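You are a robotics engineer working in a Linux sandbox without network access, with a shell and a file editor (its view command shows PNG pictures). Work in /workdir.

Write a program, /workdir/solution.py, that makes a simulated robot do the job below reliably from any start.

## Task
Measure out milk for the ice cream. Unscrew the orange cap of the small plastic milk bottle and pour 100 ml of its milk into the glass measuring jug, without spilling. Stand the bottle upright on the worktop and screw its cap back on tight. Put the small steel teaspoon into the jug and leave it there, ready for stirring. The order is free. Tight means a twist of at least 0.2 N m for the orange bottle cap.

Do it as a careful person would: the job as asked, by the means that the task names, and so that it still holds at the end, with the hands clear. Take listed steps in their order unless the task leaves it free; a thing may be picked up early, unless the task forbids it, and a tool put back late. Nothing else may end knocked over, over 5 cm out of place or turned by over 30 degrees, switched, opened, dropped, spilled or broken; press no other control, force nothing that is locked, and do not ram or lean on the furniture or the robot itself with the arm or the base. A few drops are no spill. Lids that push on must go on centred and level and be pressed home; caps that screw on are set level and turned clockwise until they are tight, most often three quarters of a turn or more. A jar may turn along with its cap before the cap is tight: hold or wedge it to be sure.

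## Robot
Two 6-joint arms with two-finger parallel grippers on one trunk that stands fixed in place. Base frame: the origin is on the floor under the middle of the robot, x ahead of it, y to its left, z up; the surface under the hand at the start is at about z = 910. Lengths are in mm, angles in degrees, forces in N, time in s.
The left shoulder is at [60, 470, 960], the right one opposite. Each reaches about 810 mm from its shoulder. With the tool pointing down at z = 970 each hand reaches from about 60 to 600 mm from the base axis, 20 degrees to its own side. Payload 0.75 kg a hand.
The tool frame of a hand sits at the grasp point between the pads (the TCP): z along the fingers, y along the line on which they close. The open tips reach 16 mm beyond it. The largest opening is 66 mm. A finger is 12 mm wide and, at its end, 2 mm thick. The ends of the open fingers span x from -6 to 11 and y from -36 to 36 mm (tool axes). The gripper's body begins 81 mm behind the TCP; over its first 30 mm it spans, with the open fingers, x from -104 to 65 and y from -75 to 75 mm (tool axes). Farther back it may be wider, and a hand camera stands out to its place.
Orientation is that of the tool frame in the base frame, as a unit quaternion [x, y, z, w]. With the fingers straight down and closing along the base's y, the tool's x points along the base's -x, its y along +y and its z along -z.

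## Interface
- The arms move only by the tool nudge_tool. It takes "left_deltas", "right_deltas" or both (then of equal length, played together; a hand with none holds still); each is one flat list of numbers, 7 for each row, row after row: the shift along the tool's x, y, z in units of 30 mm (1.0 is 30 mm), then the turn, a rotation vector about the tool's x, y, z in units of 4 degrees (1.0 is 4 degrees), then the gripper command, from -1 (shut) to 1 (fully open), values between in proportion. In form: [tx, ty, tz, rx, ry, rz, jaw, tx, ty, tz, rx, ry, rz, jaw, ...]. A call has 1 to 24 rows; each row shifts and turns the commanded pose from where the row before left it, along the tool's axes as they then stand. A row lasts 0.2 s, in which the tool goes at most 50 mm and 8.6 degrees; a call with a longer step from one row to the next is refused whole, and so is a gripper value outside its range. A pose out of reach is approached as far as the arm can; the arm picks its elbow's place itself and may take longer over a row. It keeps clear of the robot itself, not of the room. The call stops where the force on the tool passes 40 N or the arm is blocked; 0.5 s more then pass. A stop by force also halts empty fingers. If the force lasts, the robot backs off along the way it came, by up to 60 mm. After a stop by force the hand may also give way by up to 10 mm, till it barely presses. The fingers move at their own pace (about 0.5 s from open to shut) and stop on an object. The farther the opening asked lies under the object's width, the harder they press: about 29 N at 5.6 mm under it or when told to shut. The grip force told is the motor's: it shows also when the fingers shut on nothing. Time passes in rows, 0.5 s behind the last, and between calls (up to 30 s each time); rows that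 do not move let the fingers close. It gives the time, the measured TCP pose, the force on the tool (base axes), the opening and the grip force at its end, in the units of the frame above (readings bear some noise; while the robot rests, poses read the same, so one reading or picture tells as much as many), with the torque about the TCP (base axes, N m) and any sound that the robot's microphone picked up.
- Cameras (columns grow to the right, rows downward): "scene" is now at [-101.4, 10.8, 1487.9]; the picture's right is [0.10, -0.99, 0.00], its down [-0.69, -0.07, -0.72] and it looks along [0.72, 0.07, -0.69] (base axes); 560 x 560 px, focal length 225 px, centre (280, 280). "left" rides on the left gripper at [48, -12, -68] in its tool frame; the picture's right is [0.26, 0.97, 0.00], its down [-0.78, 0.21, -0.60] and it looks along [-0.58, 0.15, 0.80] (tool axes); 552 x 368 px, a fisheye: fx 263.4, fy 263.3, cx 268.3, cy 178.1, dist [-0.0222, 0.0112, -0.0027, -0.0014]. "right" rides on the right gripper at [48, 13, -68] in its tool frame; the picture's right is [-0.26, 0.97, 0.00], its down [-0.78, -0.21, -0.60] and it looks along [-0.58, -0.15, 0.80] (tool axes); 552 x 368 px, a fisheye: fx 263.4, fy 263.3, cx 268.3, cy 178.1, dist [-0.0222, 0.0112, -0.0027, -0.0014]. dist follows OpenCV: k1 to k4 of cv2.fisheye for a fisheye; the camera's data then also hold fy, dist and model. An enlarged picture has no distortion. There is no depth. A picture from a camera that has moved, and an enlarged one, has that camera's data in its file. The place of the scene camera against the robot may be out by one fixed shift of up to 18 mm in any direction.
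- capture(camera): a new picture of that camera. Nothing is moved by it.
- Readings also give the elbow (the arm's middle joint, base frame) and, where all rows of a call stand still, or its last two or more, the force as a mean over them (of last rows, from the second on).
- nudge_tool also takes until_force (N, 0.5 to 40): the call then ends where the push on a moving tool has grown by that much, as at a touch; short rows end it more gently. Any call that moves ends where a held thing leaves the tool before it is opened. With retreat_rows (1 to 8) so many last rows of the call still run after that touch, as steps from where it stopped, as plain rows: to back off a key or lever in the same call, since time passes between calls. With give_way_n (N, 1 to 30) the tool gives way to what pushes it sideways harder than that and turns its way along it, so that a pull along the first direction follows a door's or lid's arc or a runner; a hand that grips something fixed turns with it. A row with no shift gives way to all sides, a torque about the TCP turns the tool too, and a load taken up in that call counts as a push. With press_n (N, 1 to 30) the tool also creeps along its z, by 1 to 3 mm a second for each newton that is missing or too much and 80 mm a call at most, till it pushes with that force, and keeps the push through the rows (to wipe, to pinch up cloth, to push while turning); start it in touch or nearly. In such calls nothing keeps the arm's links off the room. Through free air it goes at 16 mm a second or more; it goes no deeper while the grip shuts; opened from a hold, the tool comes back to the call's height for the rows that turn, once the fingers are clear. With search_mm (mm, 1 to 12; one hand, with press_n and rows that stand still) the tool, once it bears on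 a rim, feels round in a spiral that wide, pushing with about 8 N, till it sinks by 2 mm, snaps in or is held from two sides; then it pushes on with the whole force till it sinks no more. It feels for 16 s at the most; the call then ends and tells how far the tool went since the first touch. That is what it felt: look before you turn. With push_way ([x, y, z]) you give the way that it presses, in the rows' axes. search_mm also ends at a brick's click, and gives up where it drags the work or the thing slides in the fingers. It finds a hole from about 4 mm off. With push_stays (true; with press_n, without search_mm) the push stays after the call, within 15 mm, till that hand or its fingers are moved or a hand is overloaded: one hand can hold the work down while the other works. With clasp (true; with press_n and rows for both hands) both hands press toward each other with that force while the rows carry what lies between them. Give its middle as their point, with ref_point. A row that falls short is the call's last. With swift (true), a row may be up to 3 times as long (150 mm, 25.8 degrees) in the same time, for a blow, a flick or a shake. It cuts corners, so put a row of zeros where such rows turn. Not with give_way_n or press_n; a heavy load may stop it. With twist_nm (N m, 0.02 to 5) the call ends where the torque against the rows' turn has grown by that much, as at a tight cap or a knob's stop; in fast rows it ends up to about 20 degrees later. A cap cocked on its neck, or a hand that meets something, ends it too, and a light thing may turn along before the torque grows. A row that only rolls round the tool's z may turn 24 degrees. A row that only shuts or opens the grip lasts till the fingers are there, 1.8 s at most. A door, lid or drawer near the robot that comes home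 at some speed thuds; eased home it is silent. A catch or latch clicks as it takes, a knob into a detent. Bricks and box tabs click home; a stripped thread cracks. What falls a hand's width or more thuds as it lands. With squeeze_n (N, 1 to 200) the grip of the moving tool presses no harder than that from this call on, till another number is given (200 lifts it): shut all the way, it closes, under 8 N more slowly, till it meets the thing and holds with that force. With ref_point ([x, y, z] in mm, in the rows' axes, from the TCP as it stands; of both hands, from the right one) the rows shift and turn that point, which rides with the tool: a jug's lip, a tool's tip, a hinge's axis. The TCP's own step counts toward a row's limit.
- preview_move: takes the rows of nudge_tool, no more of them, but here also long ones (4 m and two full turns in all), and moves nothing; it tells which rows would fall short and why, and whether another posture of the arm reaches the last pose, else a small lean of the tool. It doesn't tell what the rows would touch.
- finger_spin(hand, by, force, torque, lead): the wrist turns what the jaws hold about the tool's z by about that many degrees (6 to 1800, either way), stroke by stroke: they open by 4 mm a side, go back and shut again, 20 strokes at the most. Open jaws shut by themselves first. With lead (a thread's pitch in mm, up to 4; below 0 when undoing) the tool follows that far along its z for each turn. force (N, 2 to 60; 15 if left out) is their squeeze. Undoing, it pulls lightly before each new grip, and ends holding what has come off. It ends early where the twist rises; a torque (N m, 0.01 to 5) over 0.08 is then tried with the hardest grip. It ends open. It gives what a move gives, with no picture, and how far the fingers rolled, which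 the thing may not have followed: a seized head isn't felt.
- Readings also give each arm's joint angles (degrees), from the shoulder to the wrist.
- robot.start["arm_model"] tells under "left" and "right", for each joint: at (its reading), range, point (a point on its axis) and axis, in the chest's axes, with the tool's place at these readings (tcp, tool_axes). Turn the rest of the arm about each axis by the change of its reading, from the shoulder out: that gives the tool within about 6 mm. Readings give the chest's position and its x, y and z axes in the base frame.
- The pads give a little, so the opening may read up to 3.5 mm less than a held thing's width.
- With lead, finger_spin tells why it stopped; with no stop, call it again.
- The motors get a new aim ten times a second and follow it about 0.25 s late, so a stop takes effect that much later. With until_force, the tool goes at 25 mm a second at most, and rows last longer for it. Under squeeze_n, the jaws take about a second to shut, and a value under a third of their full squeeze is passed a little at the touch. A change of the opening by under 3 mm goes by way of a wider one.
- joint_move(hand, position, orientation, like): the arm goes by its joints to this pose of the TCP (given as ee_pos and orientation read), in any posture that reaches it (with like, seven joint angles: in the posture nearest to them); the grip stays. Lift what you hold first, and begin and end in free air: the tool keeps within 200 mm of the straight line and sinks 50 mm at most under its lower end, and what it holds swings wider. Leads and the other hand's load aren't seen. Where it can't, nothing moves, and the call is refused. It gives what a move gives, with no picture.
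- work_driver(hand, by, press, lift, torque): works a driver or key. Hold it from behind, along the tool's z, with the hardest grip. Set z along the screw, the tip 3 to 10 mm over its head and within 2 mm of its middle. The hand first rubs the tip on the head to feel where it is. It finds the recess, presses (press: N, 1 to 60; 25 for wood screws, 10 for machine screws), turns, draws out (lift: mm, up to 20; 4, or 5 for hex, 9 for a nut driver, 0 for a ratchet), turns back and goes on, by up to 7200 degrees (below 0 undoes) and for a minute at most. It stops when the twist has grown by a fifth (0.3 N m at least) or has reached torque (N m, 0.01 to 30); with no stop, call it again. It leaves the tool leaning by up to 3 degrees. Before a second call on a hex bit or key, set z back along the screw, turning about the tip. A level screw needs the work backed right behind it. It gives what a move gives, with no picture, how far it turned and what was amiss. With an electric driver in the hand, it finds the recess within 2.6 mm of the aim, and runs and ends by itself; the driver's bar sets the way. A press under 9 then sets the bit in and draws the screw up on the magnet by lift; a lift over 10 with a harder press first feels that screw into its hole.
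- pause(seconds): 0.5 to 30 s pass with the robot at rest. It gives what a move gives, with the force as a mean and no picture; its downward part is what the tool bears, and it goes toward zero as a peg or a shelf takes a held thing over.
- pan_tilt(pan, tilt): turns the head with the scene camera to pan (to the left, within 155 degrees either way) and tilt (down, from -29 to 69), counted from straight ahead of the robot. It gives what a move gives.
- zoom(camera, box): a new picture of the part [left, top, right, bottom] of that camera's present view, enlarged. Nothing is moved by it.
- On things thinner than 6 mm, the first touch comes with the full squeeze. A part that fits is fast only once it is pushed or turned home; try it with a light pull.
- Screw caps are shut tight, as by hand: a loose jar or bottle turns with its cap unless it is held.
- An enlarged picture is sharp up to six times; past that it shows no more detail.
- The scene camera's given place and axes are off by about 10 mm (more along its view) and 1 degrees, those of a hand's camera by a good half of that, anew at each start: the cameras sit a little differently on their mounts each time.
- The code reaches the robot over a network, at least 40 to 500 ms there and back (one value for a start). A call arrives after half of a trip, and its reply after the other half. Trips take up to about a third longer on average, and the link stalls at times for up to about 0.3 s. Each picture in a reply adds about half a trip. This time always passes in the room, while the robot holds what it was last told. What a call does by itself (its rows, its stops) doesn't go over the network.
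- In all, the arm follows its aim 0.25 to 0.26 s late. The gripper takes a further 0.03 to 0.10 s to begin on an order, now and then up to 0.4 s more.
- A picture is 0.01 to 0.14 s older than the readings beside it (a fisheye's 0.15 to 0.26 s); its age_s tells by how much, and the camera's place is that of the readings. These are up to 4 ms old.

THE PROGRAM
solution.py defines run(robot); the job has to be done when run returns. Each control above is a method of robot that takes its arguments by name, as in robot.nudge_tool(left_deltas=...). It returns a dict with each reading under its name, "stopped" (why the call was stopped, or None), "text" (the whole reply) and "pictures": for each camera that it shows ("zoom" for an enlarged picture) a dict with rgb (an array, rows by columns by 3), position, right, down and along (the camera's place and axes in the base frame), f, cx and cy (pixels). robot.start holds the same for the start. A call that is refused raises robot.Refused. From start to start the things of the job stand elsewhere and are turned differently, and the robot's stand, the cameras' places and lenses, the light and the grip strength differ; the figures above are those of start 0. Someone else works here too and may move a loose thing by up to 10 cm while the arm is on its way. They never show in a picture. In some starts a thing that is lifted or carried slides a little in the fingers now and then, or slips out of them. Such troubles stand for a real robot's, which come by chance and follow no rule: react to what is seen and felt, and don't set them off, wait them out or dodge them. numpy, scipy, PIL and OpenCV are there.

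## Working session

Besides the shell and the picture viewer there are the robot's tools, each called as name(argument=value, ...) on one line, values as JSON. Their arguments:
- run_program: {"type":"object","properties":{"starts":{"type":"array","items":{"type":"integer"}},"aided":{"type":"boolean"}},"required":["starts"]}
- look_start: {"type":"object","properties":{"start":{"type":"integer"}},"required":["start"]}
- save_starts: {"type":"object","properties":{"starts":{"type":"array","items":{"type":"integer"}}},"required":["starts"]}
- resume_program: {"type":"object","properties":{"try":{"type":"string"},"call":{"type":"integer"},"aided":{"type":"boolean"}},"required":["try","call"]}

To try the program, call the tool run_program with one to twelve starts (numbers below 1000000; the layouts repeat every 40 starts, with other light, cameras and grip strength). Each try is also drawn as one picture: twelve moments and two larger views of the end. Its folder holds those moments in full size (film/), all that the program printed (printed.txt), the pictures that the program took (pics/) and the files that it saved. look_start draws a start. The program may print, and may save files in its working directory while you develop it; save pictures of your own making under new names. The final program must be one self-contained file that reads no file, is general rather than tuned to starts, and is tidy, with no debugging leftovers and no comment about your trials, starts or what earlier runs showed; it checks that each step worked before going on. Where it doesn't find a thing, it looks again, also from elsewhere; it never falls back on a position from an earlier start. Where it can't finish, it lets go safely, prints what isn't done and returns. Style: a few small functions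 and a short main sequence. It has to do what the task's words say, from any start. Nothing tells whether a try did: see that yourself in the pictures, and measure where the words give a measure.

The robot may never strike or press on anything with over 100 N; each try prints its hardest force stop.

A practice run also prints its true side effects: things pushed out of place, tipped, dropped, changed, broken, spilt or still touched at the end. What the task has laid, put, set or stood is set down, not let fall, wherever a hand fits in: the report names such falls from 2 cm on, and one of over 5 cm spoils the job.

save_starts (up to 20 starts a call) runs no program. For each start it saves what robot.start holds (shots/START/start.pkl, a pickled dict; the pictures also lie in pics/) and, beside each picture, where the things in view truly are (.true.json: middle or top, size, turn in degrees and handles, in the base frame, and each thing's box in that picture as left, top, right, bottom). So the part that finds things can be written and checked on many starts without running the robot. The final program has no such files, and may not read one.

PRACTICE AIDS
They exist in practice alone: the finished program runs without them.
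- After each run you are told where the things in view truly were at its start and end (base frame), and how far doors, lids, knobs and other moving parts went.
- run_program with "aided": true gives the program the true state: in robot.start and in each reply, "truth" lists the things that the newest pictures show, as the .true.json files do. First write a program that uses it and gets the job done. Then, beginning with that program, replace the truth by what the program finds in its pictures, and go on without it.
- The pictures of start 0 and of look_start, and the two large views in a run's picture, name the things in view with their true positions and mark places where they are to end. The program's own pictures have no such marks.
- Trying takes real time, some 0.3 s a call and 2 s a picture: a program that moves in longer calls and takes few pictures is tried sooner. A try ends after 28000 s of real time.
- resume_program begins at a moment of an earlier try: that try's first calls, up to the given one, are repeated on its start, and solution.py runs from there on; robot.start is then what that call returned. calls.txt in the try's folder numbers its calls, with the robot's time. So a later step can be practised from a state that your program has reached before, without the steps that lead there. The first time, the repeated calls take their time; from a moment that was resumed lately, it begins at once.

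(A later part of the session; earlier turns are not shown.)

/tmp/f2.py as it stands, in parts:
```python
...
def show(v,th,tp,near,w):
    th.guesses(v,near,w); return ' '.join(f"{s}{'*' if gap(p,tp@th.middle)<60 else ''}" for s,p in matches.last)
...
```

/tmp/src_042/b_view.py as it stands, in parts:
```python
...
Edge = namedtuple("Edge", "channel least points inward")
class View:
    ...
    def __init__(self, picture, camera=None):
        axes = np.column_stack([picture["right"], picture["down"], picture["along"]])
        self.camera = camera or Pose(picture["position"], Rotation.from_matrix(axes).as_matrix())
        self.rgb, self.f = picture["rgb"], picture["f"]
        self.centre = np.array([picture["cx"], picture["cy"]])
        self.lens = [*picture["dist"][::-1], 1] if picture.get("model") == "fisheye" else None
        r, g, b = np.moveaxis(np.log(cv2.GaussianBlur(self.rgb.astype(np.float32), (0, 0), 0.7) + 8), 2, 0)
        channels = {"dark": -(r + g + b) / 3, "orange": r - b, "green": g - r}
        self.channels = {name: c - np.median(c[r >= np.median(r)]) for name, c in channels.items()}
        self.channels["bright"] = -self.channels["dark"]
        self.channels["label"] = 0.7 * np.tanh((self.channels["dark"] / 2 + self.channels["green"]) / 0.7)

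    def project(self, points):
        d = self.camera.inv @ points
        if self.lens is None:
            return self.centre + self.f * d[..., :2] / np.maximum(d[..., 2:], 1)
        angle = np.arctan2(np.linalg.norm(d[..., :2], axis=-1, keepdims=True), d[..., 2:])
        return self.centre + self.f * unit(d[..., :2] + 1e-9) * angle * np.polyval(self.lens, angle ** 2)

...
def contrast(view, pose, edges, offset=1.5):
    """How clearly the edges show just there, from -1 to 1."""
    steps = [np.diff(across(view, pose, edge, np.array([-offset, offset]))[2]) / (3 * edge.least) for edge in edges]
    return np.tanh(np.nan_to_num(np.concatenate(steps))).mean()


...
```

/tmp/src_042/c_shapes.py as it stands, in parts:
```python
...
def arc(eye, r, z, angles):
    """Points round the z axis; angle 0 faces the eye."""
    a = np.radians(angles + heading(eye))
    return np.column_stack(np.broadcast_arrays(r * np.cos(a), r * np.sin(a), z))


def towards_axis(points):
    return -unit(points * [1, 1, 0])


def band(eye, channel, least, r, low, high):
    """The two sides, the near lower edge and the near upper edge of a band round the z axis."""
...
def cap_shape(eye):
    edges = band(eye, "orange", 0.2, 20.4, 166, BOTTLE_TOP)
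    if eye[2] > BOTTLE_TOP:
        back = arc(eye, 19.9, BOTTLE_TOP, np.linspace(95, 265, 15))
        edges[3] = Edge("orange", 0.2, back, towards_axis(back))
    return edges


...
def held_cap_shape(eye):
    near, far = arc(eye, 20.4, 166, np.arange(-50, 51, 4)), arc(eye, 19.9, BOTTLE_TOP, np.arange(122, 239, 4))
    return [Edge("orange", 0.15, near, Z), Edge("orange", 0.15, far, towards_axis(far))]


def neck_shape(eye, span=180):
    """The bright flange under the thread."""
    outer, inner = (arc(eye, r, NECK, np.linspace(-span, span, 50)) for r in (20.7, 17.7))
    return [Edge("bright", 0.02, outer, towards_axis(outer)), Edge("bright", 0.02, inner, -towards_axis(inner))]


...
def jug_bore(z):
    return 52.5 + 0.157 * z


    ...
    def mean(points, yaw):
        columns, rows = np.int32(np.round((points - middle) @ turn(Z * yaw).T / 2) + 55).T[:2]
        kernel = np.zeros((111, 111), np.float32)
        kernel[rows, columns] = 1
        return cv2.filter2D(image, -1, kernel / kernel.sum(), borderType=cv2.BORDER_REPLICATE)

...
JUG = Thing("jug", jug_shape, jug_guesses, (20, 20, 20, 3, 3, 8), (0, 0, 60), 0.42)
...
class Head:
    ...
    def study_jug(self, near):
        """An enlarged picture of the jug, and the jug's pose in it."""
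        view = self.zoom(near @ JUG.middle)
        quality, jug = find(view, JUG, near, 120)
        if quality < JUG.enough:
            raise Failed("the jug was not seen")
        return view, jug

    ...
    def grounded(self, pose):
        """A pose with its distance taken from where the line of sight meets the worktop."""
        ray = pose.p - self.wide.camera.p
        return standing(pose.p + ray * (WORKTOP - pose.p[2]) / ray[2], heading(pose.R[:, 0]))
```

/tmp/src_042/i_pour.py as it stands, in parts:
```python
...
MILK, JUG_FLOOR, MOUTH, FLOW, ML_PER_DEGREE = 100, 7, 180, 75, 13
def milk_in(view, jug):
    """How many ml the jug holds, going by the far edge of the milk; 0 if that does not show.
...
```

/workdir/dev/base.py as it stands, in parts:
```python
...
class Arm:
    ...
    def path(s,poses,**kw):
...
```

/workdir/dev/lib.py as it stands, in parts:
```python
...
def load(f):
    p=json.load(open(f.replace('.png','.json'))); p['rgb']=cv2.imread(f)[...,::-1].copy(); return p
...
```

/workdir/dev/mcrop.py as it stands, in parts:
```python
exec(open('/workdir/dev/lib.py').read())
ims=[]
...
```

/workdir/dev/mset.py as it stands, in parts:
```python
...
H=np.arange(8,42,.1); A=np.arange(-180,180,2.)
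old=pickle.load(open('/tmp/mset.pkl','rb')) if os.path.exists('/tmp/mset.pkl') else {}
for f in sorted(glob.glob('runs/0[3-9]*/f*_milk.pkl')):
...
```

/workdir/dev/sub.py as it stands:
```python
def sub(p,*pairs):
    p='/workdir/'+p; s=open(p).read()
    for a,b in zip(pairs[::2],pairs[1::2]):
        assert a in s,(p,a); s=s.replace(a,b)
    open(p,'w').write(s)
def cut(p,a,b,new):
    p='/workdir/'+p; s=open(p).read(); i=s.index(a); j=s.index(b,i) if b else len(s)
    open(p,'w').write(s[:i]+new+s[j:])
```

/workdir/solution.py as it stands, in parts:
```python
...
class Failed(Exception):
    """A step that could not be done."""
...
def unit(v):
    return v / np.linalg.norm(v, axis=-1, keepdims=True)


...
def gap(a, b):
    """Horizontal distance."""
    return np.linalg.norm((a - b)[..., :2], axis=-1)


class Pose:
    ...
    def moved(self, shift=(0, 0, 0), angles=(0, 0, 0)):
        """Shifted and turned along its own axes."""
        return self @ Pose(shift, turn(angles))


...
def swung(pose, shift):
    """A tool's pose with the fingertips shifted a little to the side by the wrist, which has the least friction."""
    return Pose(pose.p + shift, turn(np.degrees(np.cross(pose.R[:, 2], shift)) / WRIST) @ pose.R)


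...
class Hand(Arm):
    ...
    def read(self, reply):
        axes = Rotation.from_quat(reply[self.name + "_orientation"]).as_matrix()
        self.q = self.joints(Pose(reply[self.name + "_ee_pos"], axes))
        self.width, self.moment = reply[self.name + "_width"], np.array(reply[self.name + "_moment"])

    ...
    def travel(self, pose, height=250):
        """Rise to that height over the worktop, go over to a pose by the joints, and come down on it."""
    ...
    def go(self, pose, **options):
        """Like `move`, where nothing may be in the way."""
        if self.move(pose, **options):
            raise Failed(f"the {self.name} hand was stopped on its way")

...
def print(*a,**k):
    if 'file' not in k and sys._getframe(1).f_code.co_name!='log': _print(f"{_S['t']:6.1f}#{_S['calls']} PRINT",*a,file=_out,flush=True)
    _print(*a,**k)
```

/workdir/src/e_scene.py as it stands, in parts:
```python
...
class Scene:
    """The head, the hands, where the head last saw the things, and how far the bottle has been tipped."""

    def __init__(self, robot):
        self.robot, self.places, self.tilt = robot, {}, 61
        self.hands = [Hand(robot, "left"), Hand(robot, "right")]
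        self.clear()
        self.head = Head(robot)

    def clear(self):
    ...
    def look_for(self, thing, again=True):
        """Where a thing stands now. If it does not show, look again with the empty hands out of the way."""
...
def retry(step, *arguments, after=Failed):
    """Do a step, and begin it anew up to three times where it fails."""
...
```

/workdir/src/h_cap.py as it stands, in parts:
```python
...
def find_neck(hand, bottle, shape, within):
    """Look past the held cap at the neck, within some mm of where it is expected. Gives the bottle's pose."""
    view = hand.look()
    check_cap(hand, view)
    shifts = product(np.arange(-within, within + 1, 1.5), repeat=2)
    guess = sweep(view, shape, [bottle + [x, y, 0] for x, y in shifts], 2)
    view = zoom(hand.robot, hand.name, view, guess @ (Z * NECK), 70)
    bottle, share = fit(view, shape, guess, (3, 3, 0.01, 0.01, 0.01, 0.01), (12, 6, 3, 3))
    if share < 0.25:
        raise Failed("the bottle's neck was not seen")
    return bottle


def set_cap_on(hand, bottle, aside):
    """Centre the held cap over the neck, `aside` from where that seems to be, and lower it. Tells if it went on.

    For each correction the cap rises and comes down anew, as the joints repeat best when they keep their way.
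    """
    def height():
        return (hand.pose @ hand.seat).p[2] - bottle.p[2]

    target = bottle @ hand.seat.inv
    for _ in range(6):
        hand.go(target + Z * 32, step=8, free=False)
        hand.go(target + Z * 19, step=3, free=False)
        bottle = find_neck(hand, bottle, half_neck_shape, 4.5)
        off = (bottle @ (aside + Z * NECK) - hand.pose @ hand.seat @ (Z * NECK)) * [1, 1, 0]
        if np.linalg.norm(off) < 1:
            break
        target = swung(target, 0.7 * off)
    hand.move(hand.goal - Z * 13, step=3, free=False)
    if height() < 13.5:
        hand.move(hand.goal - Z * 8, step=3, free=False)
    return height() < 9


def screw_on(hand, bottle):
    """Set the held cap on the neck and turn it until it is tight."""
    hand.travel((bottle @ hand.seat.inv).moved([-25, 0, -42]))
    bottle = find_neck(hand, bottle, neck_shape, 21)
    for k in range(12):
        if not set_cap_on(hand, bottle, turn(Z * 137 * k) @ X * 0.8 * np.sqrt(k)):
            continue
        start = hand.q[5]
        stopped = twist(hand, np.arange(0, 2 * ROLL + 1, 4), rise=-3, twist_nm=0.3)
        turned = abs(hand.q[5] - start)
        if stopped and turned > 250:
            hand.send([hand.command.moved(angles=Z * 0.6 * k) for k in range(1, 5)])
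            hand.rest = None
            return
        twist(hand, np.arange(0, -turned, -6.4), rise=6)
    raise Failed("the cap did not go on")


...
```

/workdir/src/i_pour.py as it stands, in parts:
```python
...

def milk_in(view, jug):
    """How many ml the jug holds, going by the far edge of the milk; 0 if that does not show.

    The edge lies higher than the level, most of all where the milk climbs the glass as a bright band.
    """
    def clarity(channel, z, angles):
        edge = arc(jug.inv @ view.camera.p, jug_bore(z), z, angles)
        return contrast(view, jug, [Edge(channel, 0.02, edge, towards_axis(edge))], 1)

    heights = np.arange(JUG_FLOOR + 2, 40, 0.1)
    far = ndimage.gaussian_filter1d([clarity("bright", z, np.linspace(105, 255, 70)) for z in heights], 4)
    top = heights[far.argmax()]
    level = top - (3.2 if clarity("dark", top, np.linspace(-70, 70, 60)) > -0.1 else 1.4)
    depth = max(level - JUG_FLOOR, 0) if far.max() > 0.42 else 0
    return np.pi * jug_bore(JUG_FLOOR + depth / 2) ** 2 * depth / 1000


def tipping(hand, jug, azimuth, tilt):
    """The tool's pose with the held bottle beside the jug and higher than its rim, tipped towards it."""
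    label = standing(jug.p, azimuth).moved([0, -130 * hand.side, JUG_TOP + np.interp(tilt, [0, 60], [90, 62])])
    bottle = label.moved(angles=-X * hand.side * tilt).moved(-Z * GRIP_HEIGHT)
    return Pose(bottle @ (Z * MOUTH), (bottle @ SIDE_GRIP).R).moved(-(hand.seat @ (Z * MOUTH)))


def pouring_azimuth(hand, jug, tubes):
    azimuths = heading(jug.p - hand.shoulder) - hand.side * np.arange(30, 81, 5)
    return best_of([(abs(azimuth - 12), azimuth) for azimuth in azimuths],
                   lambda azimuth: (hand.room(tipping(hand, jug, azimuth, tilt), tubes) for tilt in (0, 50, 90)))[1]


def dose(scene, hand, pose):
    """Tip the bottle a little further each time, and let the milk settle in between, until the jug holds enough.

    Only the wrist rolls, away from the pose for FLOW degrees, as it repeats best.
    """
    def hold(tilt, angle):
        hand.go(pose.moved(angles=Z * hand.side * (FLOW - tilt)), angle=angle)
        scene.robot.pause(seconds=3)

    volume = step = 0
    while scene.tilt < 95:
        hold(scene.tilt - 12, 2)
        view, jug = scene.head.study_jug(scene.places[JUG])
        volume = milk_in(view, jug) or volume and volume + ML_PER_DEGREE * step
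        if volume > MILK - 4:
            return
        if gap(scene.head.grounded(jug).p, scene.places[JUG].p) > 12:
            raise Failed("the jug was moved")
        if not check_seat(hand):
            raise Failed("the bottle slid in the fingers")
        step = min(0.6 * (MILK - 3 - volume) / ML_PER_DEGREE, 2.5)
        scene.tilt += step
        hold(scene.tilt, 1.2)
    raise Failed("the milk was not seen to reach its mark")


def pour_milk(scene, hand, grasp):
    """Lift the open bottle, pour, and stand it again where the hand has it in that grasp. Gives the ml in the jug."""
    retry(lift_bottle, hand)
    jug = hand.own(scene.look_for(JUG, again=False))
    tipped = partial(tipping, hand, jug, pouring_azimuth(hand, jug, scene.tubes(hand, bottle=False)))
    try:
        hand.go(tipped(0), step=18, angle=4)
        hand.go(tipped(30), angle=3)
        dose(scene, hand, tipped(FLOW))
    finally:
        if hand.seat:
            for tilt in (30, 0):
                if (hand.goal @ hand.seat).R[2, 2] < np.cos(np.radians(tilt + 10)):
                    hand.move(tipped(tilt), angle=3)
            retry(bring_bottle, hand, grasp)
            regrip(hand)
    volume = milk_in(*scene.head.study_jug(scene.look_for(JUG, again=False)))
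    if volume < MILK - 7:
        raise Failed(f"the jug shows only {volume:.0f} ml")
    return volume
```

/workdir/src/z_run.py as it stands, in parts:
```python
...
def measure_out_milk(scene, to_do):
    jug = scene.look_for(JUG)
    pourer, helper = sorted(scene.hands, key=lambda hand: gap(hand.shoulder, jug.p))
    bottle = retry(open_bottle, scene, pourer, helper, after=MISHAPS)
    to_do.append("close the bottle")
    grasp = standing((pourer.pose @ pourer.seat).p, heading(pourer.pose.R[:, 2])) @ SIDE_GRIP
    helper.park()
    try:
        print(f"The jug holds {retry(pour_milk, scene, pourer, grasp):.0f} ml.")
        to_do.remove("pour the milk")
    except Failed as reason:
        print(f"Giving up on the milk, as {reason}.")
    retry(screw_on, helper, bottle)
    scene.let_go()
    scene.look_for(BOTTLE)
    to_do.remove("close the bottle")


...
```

View /tmp/a.png

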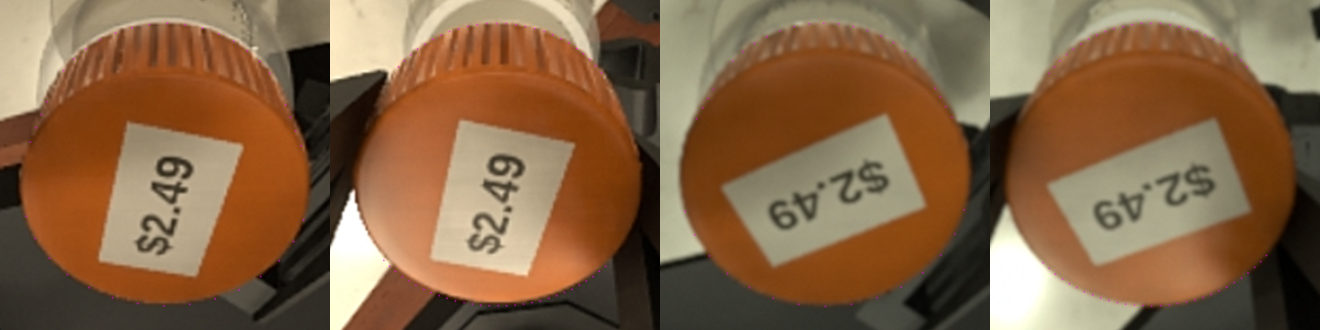

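```bash
cd /workdir && python3 - <<'E'
exec(open('dev/sub.py').read())
cut('src/b_view.py','        self.channels = {name','    def project','''        dark, orange, green = (c - np.median(c[r >= np.median(r)]) for c in (-(r + g + b) / 3, r - b, g - r))
        self.channels = {"dark": dark, "bright": -dark, "orange": orange, "green": green, "cap": np.tanh(orange),
                         "white": -dark / 3 - orange, "label": 0.7 * np.tanh((dark / 2 + green) / 0.7)}

''')
sub('src/b_view.py','''        channels = {"dark": -(r + g + b) / 3, "orange": r - b, "green": g - r}\n''','')
sub('src/c_shapes.py','band(eye, "orange", 0.2, 20.4','band(eye, "cap", 0.2, 20.4','Edge("orange", 0.2, back','Edge("cap", 0.2, back',
 '[Edge("orange", 0.15, near, Z), Edge("orange", 0.15, far,','[Edge("cap", 0.12, near, Z), Edge("cap", 0.12, far,',
 '[Edge("bright", 0.02, outer, towards_axis(outer)), Edge("bright", 0.02, inner,','[Edge("white", 0.02, outer, towards_axis(outer)), Edge("white", 0.02, inner,',
 'The bright flange','The white flange')
sub('src/h_cap.py','(3, 3, 0.01, 0.01, 0.01, 0.01), (12, 6, 3, 3))\n    if share < 0.25:','(3, 3, 3, 0.01, 0.01, 0.01), (12, 6, 3, 3))\n    if share < 0.35:',
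'''        hand.go(target + Z * 32, step=8, free=False)
''','''        target.p[2] = (bottle @ hand.seat.inv).p[2]
        hand.go(swung(target, 4 * unit(np.cross(Z, target.p - hand.shoulder))) + Z * 32, step=8, free=False)
''',
'''def set_cap_on(''','''def search_neck(hand, bottle):
    """Find the neck with the held cap beside it; where it does not show, from other sides."""
    for shift, within in (([-25, 0, -42], 21), ([-45, 20, -42], 36), ([-45, -20, -42], 36)):
        hand.travel((bottle @ hand.seat.inv).moved(shift))
        with suppress(Failed):
            return find_neck(hand, bottle, neck_shape, within)
    raise Failed("the bottle's neck was not found")


def set_cap_on(''',
'''    hand.travel((bottle @ hand.seat.inv).moved([-25, 0, -42]))
    bottle = find_neck(hand, bottle, neck_shape, 21)
''','''    bottle = search_neck(hand, bottle)
''')
cut('src/i_pour.py','def milk_in','def tipping','''def milk_in(view, jug):
    """How many ml the jug holds; 0 if no milk shows.

    Where the milk climbs the glass, a band 3.1 mm high shows above its level. Else its far edge alone has to do.
    """
    def clarity(channel, least, angles):
        edges = (arc(jug.inv @ view.camera.p, jug_bore(JUG_FLOOR + depth), JUG_FLOOR + depth, angles) for depth in depths)
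        return ndimage.gaussian_filter1d(
            [contrast(view, jug, [Edge(channel, least, edge, towards_axis(edge))], 1) for edge in edges], 4)

    depths = np.arange(3, 36, 0.1)
    far, near = clarity("bright", 0.02, np.linspace(105, 255, 70)), clarity("white", 0.012, np.linspace(-70, 70, 70))
    climbing = near[:-31] - near[31:] + far[31:]
    if climbing.max() > 1:
        depth = depths[climbing.argmax()]
    else:
        depth = depths[far.argmax()] - 1.4 if far.max() > 0.42 else 0
    return np.pi * jug_bore(JUG_FLOOR + depth / 2) ** 2 * depth / 1000


def gauge(scene, added=0):
    """Read the milk in the jug, or reckon with what was added where it does not show. Tells if the jug stayed put."""
    view, jug = scene.head.study_jug(scene.places[JUG])
    seen = milk_in(view, jug)
    scene.volume = seen if seen > scene.volume - 8 else scene.volume + added
    return gap(scene.head.grounded(jug).p, scene.places[JUG].p) < 12


''')
sub('src/i_pour.py','''    volume = step = 0
    while scene.tilt < 95:''','''    step = 0
    while scene.tilt < 90:''',
'''        view, jug = scene.head.study_jug(scene.places[JUG])
        volume = milk_in(view, jug) or volume and volume + ML_PER_DEGREE * step
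        if volume > MILK - 4:
            return
        if gap(scene.head.grounded(jug).p, scene.places[JUG].p) > 12:
            raise Failed("the jug was moved")
''','''        if not gauge(scene, ML_PER_DEGREE * step):
            raise Failed("the jug was moved")
        if scene.volume > MILK - 4:
            return
''','(MILK - 3 - volume)','(MILK - 3 - scene.volume)',
'''    volume = milk_in(*scene.head.study_jug(scene.look_for(JUG, again=False)))
    if volume < MILK - 7:
        raise Failed(f"the jug shows only {volume:.0f} ml")
    return volume
''','''    gauge(scene)
    if scene.volume < MILK - 7:
        raise Failed(f"the jug holds only {scene.volume:.0f} ml")
''',' Gives the ml in the jug."""','"""')
sub('src/z_run.py','''        print(f"The jug holds {retry(pour_milk, scene, pourer, grasp):.0f} ml.")
''','''        retry(pour_milk, scene, pourer, grasp)
        print(f"The jug holds {scene.volume:.0f} ml.")
''')
sub('src/e_scene.py','''where the head last saw the things, and how far the bottle has been tipped."""''','''where the things were last seen, how far the bottle was tipped, and the ml poured."""''',
'self.robot, self.places, self.tilt = robot, {}, 61','self.robot, self.places, self.tilt, self.volume = robot, {}, 61, 0')
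E
dev/b.sh; awk 'length>120{print FNR": "length}' solution.py; sed -n 9,18p src/b_view.py
cat > /tmp/z.py <<'E'
exec(open('/workdir/dev/lib.py').read())
H=np.arange(8,42,.1); A=np.arange(-180,180,2.); M=pickle.load(open('/tmp/mset.pkl','rb'))
g=lambda c:ndimage.gaussian_filter1d(c,4)[20:]; H=H[20:]
vol=lambda L:np.pi*jug_bore(7+max(L-7,0)/2)**2*max(L-7,0)/1000
lo=[];hi=[]
for d in sorted({os.path.dirname(f) for f in M}):
    out=[]
    for f in sorted(f for f in M if f.startswith(d+'/'))[:14]:
        D=M[f]; B=np.nan_to_num(D['bright'].astype(float)); O=np.nan_to_num(D['orange'].astype(float))
        far=g(np.tanh(B/.06)[:,np.abs(A)>=105].mean(1)); near=g(np.tanh((B/3-O)/.036)[:,np.abs(A)<=70].mean(1))
        s=near[:-31]-near[31:]+far[31:]; (hi if s.max()>1 else lo).append(s.max())
        out.append(f"{vol(H[s.argmax()]):.0f}" if s.max()>1 else f"p{vol(H[far.argmax()]-1.4):.0f}" if far.max()>.42 else '0')
    print(d[5:].replace('start',''),' '.join(out),end=' | ')
print(np.sort(lo)[-6:],np.sort(hi)[:6])
E
python3 /tmp/z.py; python3 dev/mcrop.py $(ls runs/050_start127/f*_milk.pkl | tail -1); python3 dev/mont.py /tmp/a.png 3 400 $(ls runs/050_start127/f*_milk.jpg | sed -n '1p;$p') $(ls runs/050_start127/f*jug_shape.jpg | tail -1); grep -E "PRINT|jug floor|touch|grip|fit jug" runs/050_start127/log.txt | head -16 | cut -c1-140
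```

```text
1192: 122
    def __init__(self, picture, camera=None):
        axes = np.column_stack([picture["right"], picture["down"], picture["along"]])
        self.camera = camera or Pose(picture["position"], Rotation.from_matrix(axes).as_matrix())
        self.rgb, self.f = picture["rgb"], picture["f"]
        self.centre = np.array([picture["cx"], picture["cy"]])
        self.lens = [*picture["dist"][::-1], 1] if picture.get("model") == "fisheye" else None
        r, g, b = np.moveaxis(np.log(cv2.GaussianBlur(self.rgb.astype(np.float32), (0, 0), 0.7) + 8), 2, 0)
        dark, orange, green = (c - np.median(c[r >= np.median(r)]) for c in (-(r + g + b) / 3, r - b, g - r))
        self.channels = {"dark": dark, "bright": -dark, "orange": orange, "green": green, "cap": np.tanh(orange),
                         "white": -dark / 3 - orange, "label": 0.7 * np.tanh((dark / 2 + green) / 0.7)}
038_1 0 0 0 0 0 p20 p50 p75 p78 p96 | 038_14 0 0 0 0 0 p15 55 68 81 | 038_33 0 0 0 0 0 0 45 57 66 78 90 | 041_1 0 0 0 0 0 p22 55 83 100 100 101 | 041_2 0 0 0 0 0 p15 64 91 103 100 101 | 041_23 0 0 0 0 0 p28 58 82 97 103 103 103 | 041_24 0 0 0 0 0 p16 55 79 94 102 99 100 | 042_105 0 0 0 0 0 0 53 85 86 103 102 | 042_106 0 0 0 0 0 p15 50 80 92 94 96 97 | 042_110 0 0 0 0 0 p26 59 78 98 97 | 042_112 0 0 0 0 0 p15 52 81 87 89 99 99 | 042_115 0 0 0 0 0 35 68 82 96 97 96 | 042_135 0 0 0 0 0 p23 55 89 100 100 | 050_121 0 0 0 0 0 p28 60 81 94 94 94 | 050_124 0 0 0 0 0 p17 55 91 91 104 103 | 050_125 0 0 0 0 0 p15 60 79 99 98 | 050_127 0 0 0 0 0 p15 68 85 101 99 | 050_128 0 0 0 0 0 p15 58 85 99 105 104 | 050_129 0 0 0 0 p15 p16 67 93 93 100 98 | 050_131 0 0 0 0 0 p25 63 85 91 105 106 106 105 107 | 050_133 0 0 0 0 0 p15 57 81 101 100 | [0.6  0.6  0.6  0.67 0.69 0.7 ] [1.24 1.24 1.27 1.3  1.33 1.35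]
(1200, 400)
  38.1#30 l touch True [ 1.8 -0.1 -3.7]
  40.3#32 l grip -1 7.4
  44.6#34 PRINT Trying again, as the left hand lost its hold.
  46.2#35 l grip 1 66.0
  53.8#42 jug floor change 0.0
  79.9#55 r touch True [ 1.4 -0.7  9.7]
  82.1#57 r grip -1 1.3
  95.4#65 r touch True [-0.1  1.5  8.8]
  97.7#66 r grip -0.2 25.7
 106.0#73 jug floor change 0.0
 128.0#86 l touch True [ 0.6 -1.8 -4.1]
 130.2#88 l grip -1 5.7
 147.9#96 fit jug_shape 0.23 [619.5  98.9 901.9] r[ 0.1  0.  83.5] d [-6.7 -8.3 -8.1]
 152.6#99 l grip 0 32.4
 162.9#104 jug floor change 0.174
 190.5#129 r grip -1 58.3
```

View /tmp/a.png

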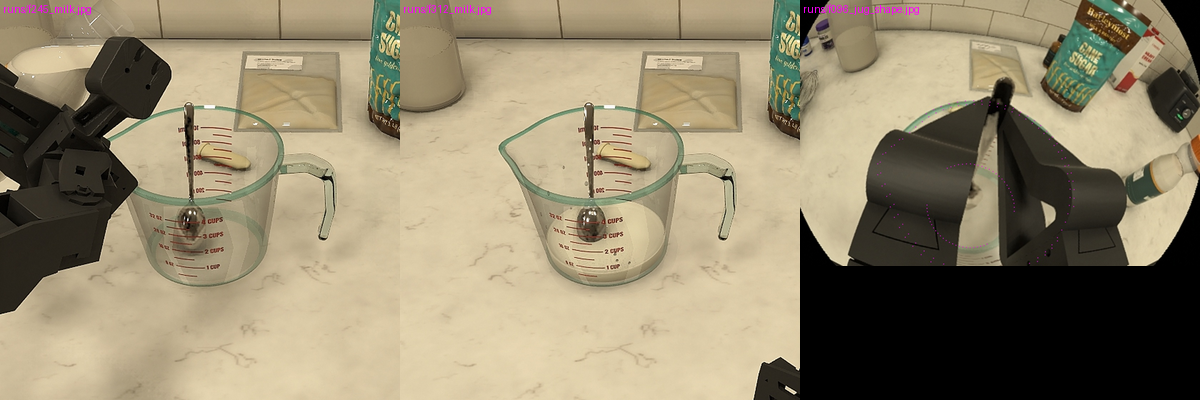

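```bash
cd /workdir && wc -l src/* solution.py && awk 'length>120{print FILENAME": "FNR": "length}' src/*.py && cat src/i_pour.py
```

```text
    95 src/a_base.py
   101 src/b_view.py
   225 src/c_shapes.py
   268 src/d_hand.py
    89 src/e_scene.py
   136 src/f_spoon.py
   130 src/g_bottle.py
   136 src/h_cap.py
    91 src/i_pour.py
    36 src/z_run.py
  1307 solution.py
  2614 total
src/i_pour.py: 12: 122
# ---------------------------------------------------------------- pouring

MILK, JUG_FLOOR, MOUTH, FLOW, ML_PER_DEGREE = 100, 7, 180, 75, 13


def milk_in(view, jug):
    """How many ml the jug holds; 0 if no milk shows.

    Where the milk climbs the glass, a band 3.1 mm high shows above its level. Else its far edge alone has to do.
    """
    def clarity(channel, least, angles):
        edges = (arc(jug.inv @ view.camera.p, jug_bore(JUG_FLOOR + depth), JUG_FLOOR + depth, angles) for depth in depths)
        return ndimage.gaussian_filter1d(
            [contrast(view, jug, [Edge(channel, least, edge, towards_axis(edge))], 1) for edge in edges], 4)

    depths = np.arange(3, 36, 0.1)
    far, near = clarity("bright", 0.02, np.linspace(105, 255, 70)), clarity("white", 0.012, np.linspace(-70, 70, 70))
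    climbing = near[:-31] - near[31:] + far[31:]
    if climbing.max() > 1:
        depth = depths[climbing.argmax()]
    else:
        depth = depths[far.argmax()] - 1.4 if far.max() > 0.42 else 0
    return np.pi * jug_bore(JUG_FLOOR + depth / 2) ** 2 * depth / 1000


def gauge(scene, added=0):
    """Read the milk in the jug, or reckon with what was added where it does not show. Tells if the jug stayed put."""
    view, jug = scene.head.study_jug(scene.places[JUG])
    seen = milk_in(view, jug)
    scene.volume = seen if seen > scene.volume - 8 else scene.volume + added
    return gap(scene.head.grounded(jug).p, scene.places[JUG].p) < 12


def tipping(hand, jug, azimuth, tilt):
    """The tool's pose with the held bottle beside the jug and higher than its rim, tipped towards it."""
    label = standing(jug.p, azimuth).moved([0, -130 * hand.side, JUG_TOP + np.interp(tilt, [0, 60], [90, 62])])
    bottle = label.moved(angles=-X * hand.side * tilt).moved(-Z * GRIP_HEIGHT)
    return Pose(bottle @ (Z * MOUTH), (bottle @ SIDE_GRIP).R).moved(-(hand.seat @ (Z * MOUTH)))


def pouring_azimuth(hand, jug, tubes):
    azimuths = heading(jug.p - hand.shoulder) - hand.side * np.arange(30, 81, 5)
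    return best_of([(abs(azimuth - 12), azimuth) for azimuth in azimuths],
                   lambda azimuth: (hand.room(tipping(hand, jug, azimuth, tilt), tubes) for tilt in (0, 50, 90)))[1]


def dose(scene, hand, pose):
    """Tip the bottle a little further each time, and let the milk settle in between, until the jug holds enough.

    Only the wrist rolls, away from the pose for FLOW degrees, as it repeats best.
    """
    def hold(tilt, angle):
        hand.go(pose.moved(angles=Z * hand.side * (FLOW - tilt)), angle=angle)
        scene.robot.pause(seconds=3)

    step = 0
    while scene.tilt < 90:
        hold(scene.tilt - 12, 2)
        if not gauge(scene, ML_PER_DEGREE * step):
            raise Failed("the jug was moved")
        if scene.volume > MILK - 4:
            return
        if not check_seat(hand):
            raise Failed("the bottle slid in the fingers")
        step = min(0.6 * (MILK - 3 - scene.volume) / ML_PER_DEGREE, 2.5)
        scene.tilt += step
        hold(scene.tilt, 1.2)
    raise Failed("the milk was not seen to reach its mark")


def pour_milk(scene, hand, grasp):
    """Lift the open bottle, pour, and stand it again where the hand has it in that grasp."""
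    retry(lift_bottle, hand)
    jug = hand.own(scene.look_for(JUG, again=False))
    tipped = partial(tipping, hand, jug, pouring_azimuth(hand, jug, scene.tubes(hand, bottle=False)))
    try:
        hand.go(tipped(0), step=18, angle=4)
        hand.go(tipped(30), angle=3)
        dose(scene, hand, tipped(FLOW))
    finally:
        if hand.seat:
            for tilt in (30, 0):
                if (hand.goal @ hand.seat).R[2, 2] < np.cos(np.radians(tilt + 10)):
                    hand.move(tipped(tilt), angle=3)
            retry(bring_bottle, hand, grasp)
            regrip(hand)
    gauge(scene)
    if scene.volume < MILK - 7:
        raise Failed(f"the jug holds only {scene.volume:.0f} ml")
```

```bash
cd /workdir && cat src/h_cap.py src/z_run.py
```

```text
# ---------------------------------------------------------------- the cap
# A cap's pose is that of the bottle on which it would sit tight.

def twist(hand, angles, rise, **options):
    """Roll the held cap clockwise through some angles, rising evenly. Gives the reason if it stopped early."""
    cap = hand.goal @ hand.seat
    poses = [cap.moved(Z * rise * k / len(angles), -Z * angle) @ hand.seat.inv for k, angle in enumerate(angles)]
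    return hand.follow([hand.angles(pose) for pose in poses], free=False, **options)


def check_cap(hand, view):
    """Look how the cap sits in the fingers."""
    guess = sweep(view, held_cap_shape, [hand.pose @ (hand.seat + [x, 0, z])
                                         for x, z in product(range(-6, 7), range(-4, 13))], 3)
    cap, share = fit(view, held_cap_shape, guess, (3, 1, 3, 0.01, 0.01, 0.01), (6, 3, 2))
    if not 34 < hand.width < 44 or share < 0.4:
        raise Failed("the cap was not in the fingers")
    hand.seat = hand.pose.inv @ cap


def study_bottle(scene, hand):
    """Look at the free-standing bottle from two sides, so that the hand learns to point straight down on it."""
    bottle = hand.own(scene.places[BOTTLE])
    for roll in (40 * hand.side, -40 * hand.side):
        first = roll * hand.side > 0
        (hand.travel if first else hand.go)(top_grasp(hand, bottle.p, roll).moved([105, 0, -45]))
        bottle = scene.compare(hand, BOTTLE) if first else hand.locate(BOTTLE, bottle)
        if not bottle:
            raise Failed(f"the {hand.name} hand did not see the bottle")
    return bottle


def grip_cap(hand, bottle):
    """Come down on the cap with the wrist rolled clockwise, looking at it on the way, and grip it by its middle."""
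    hand.go(top_grasp(hand, bottle.p, 20) + Z * 45)
    for height in (40, 24, 0, 0, 0):
        grasp = top_grasp(hand, bottle.p, ROLL) + Z * (bottle.p[2] - WORKTOP)
        if height == 0 and np.linalg.norm(hand.pose.p - grasp.p) < 1.2:
            break
        hand.go(grasp + Z * height, step=8, angle=7, tries=1 if height else 2)
        bottle, share = fit(hand.look(), cap_shape, bottle, (6, 6, 3, 0.01, 0.01, 0.01), (40, 20, 12, 6, 3, 2))
        if share < 0.5:
            hand.go(grasp + Z * 45)
            raise Failed(f"the {hand.name} hand did not see the cap")
    hand.grip(-1)
    hand.seat = hand.pose.inv @ bottle
    check_cap(hand, hand.look())


def unscrew(hand):
    """Turn the gripped cap off and lift it. Gives the bottle's pose, turned as the cap was when it came off."""
    bottle = hand.pose @ hand.seat
    twist(hand, np.arange(0, -2 * ROLL - 1, -6.4), rise=4)
    hand.move(hand.goal + Z * 12, step=3, free=False)
    if (hand.pose @ hand.seat).p[2] - bottle.p[2] < 9:
        raise Failed("the cap did not come off")
    hand.go(hand.goal + Z * 16, step=8)
    check_cap(hand, hand.look())
    hand.rest = Pose(standing(bottle.p).p + [0, -90 * hand.side, TIPS], hand.goal.R)
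    return bottle.moved(angles=Z * 2 * ROLL)


def find_neck(hand, bottle, shape, within):
    """Look past the held cap at the neck, within some mm of where it is expected. Gives the bottle's pose."""
    view = hand.look()
    check_cap(hand, view)
    shifts = product(np.arange(-within, within + 1, 1.5), repeat=2)
    guess = sweep(view, shape, [bottle + [x, y, 0] for x, y in shifts], 2)
    view = zoom(hand.robot, hand.name, view, guess @ (Z * NECK), 70)
    bottle, share = fit(view, shape, guess, (3, 3, 3, 0.01, 0.01, 0.01), (12, 6, 3, 3))
    if share < 0.35:
        raise Failed("the bottle's neck was not seen")
    return bottle


def search_neck(hand, bottle):
    """Find the neck with the held cap beside it; where it does not show, from other sides."""
    for shift, within in (([-25, 0, -42], 21), ([-45, 20, -42], 36), ([-45, -20, -42], 36)):
        hand.travel((bottle @ hand.seat.inv).moved(shift))
        with suppress(Failed):
            return find_neck(hand, bottle, neck_shape, within)
    raise Failed("the bottle's neck was not found")


def set_cap_on(hand, bottle, aside):
    """Centre the held cap over the neck, `aside` from where that seems to be, and lower it. Tells if it went on.

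    For each correction the cap rises and comes down anew, as the joints repeat best when they keep their way.
    """
    def height():
        return (hand.pose @ hand.seat).p[2] - bottle.p[2]

    target = bottle @ hand.seat.inv
    for _ in range(6):
        target.p[2] = (bottle @ hand.seat.inv).p[2]
        hand.go(swung(target, 4 * unit(np.cross(Z, target.p - hand.shoulder))) + Z * 32, step=8, free=False)
        hand.go(target + Z * 19, step=3, free=False)
        bottle = find_neck(hand, bottle, half_neck_shape, 4.5)
        off = (bottle @ (aside + Z * NECK) - hand.pose @ hand.seat @ (Z * NECK)) * [1, 1, 0]
        if np.linalg.norm(off) < 1:
            break
        target = swung(target, 0.7 * off)
    hand.move(hand.goal - Z * 13, step=3, free=False)
    if height() < 13.5:
        hand.move(hand.goal - Z * 8, step=3, free=False)
    return height() < 9


def screw_on(hand, bottle):
    """Set the held cap on the neck and turn it until it is tight."""
    bottle = search_neck(hand, bottle)
    for k in range(12):
        if not set_cap_on(hand, bottle, turn(Z * 137 * k) @ X * 0.8 * np.sqrt(k)):
            continue
        start = hand.q[5]
        stopped = twist(hand, np.arange(0, 2 * ROLL + 1, 4), rise=-3, twist_nm=0.3)
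        turned = abs(hand.q[5] - start)
        if stopped and turned > 250:
            hand.send([hand.command.moved(angles=Z * 0.6 * k) for k in range(1, 5)])
            hand.rest = None
            return
        twist(hand, np.arange(0, -turned, -6.4), rise=6)
    raise Failed("the cap did not go on")


def open_bottle(scene, pourer, helper):
    """Leaves the bottle standing in one hand and its cap in the other. Gives the bottle's pose as that one sees it."""
    fetch_bottle(scene, pourer, helper)
    bottle, place = study_bottle(scene, helper), scene.places[BOTTLE].p
    take_bottle(scene, pourer)
    if gap(scene.places[BOTTLE].p, place) > 10:
        raise Failed("the bottle was moved")
    grip_cap(helper, bottle)
    return unscrew(helper)


# ---------------------------------------------------------------- the job

def measure_out_milk(scene, to_do):
    jug = scene.look_for(JUG)
    pourer, helper = sorted(scene.hands, key=lambda hand: gap(hand.shoulder, jug.p))
    bottle = retry(open_bottle, scene, pourer, helper, after=MISHAPS)
    to_do.append("close the bottle")
    grasp = standing((pourer.pose @ pourer.seat).p, heading(pourer.pose.R[:, 2])) @ SIDE_GRIP
    helper.park()
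    try:
        retry(pour_milk, scene, pourer, grasp)
        print(f"The jug holds {scene.volume:.0f} ml.")
        to_do.remove("pour the milk")
    except Failed as reason:
        print(f"Giving up on the milk, as {reason}.")
    retry(screw_on, helper, bottle)
    scene.let_go()
    scene.look_for(BOTTLE)
    to_do.remove("close the bottle")


def place_spoon(scene, to_do):
    retry(put_spoon_in_jug, scene, after=MISHAPS)
    to_do.remove("put the teaspoon into the jug")


def run(robot):
    scene, to_do = Scene(robot), ["put the teaspoon into the jug", "pour the milk"]
    for part in (place_spoon, measure_out_milk):
        try:
            part(scene, to_do)
        except (*MISHAPS, robot.Refused) as reason:
            print(f"Giving up, as {reason}.")
            with suppress(*MISHAPS, robot.Refused):
                retry(scene.let_go, after=MISHAPS)
    print("Not done: " + "; ".join(to_do) + "." if to_do else "All done.")
```

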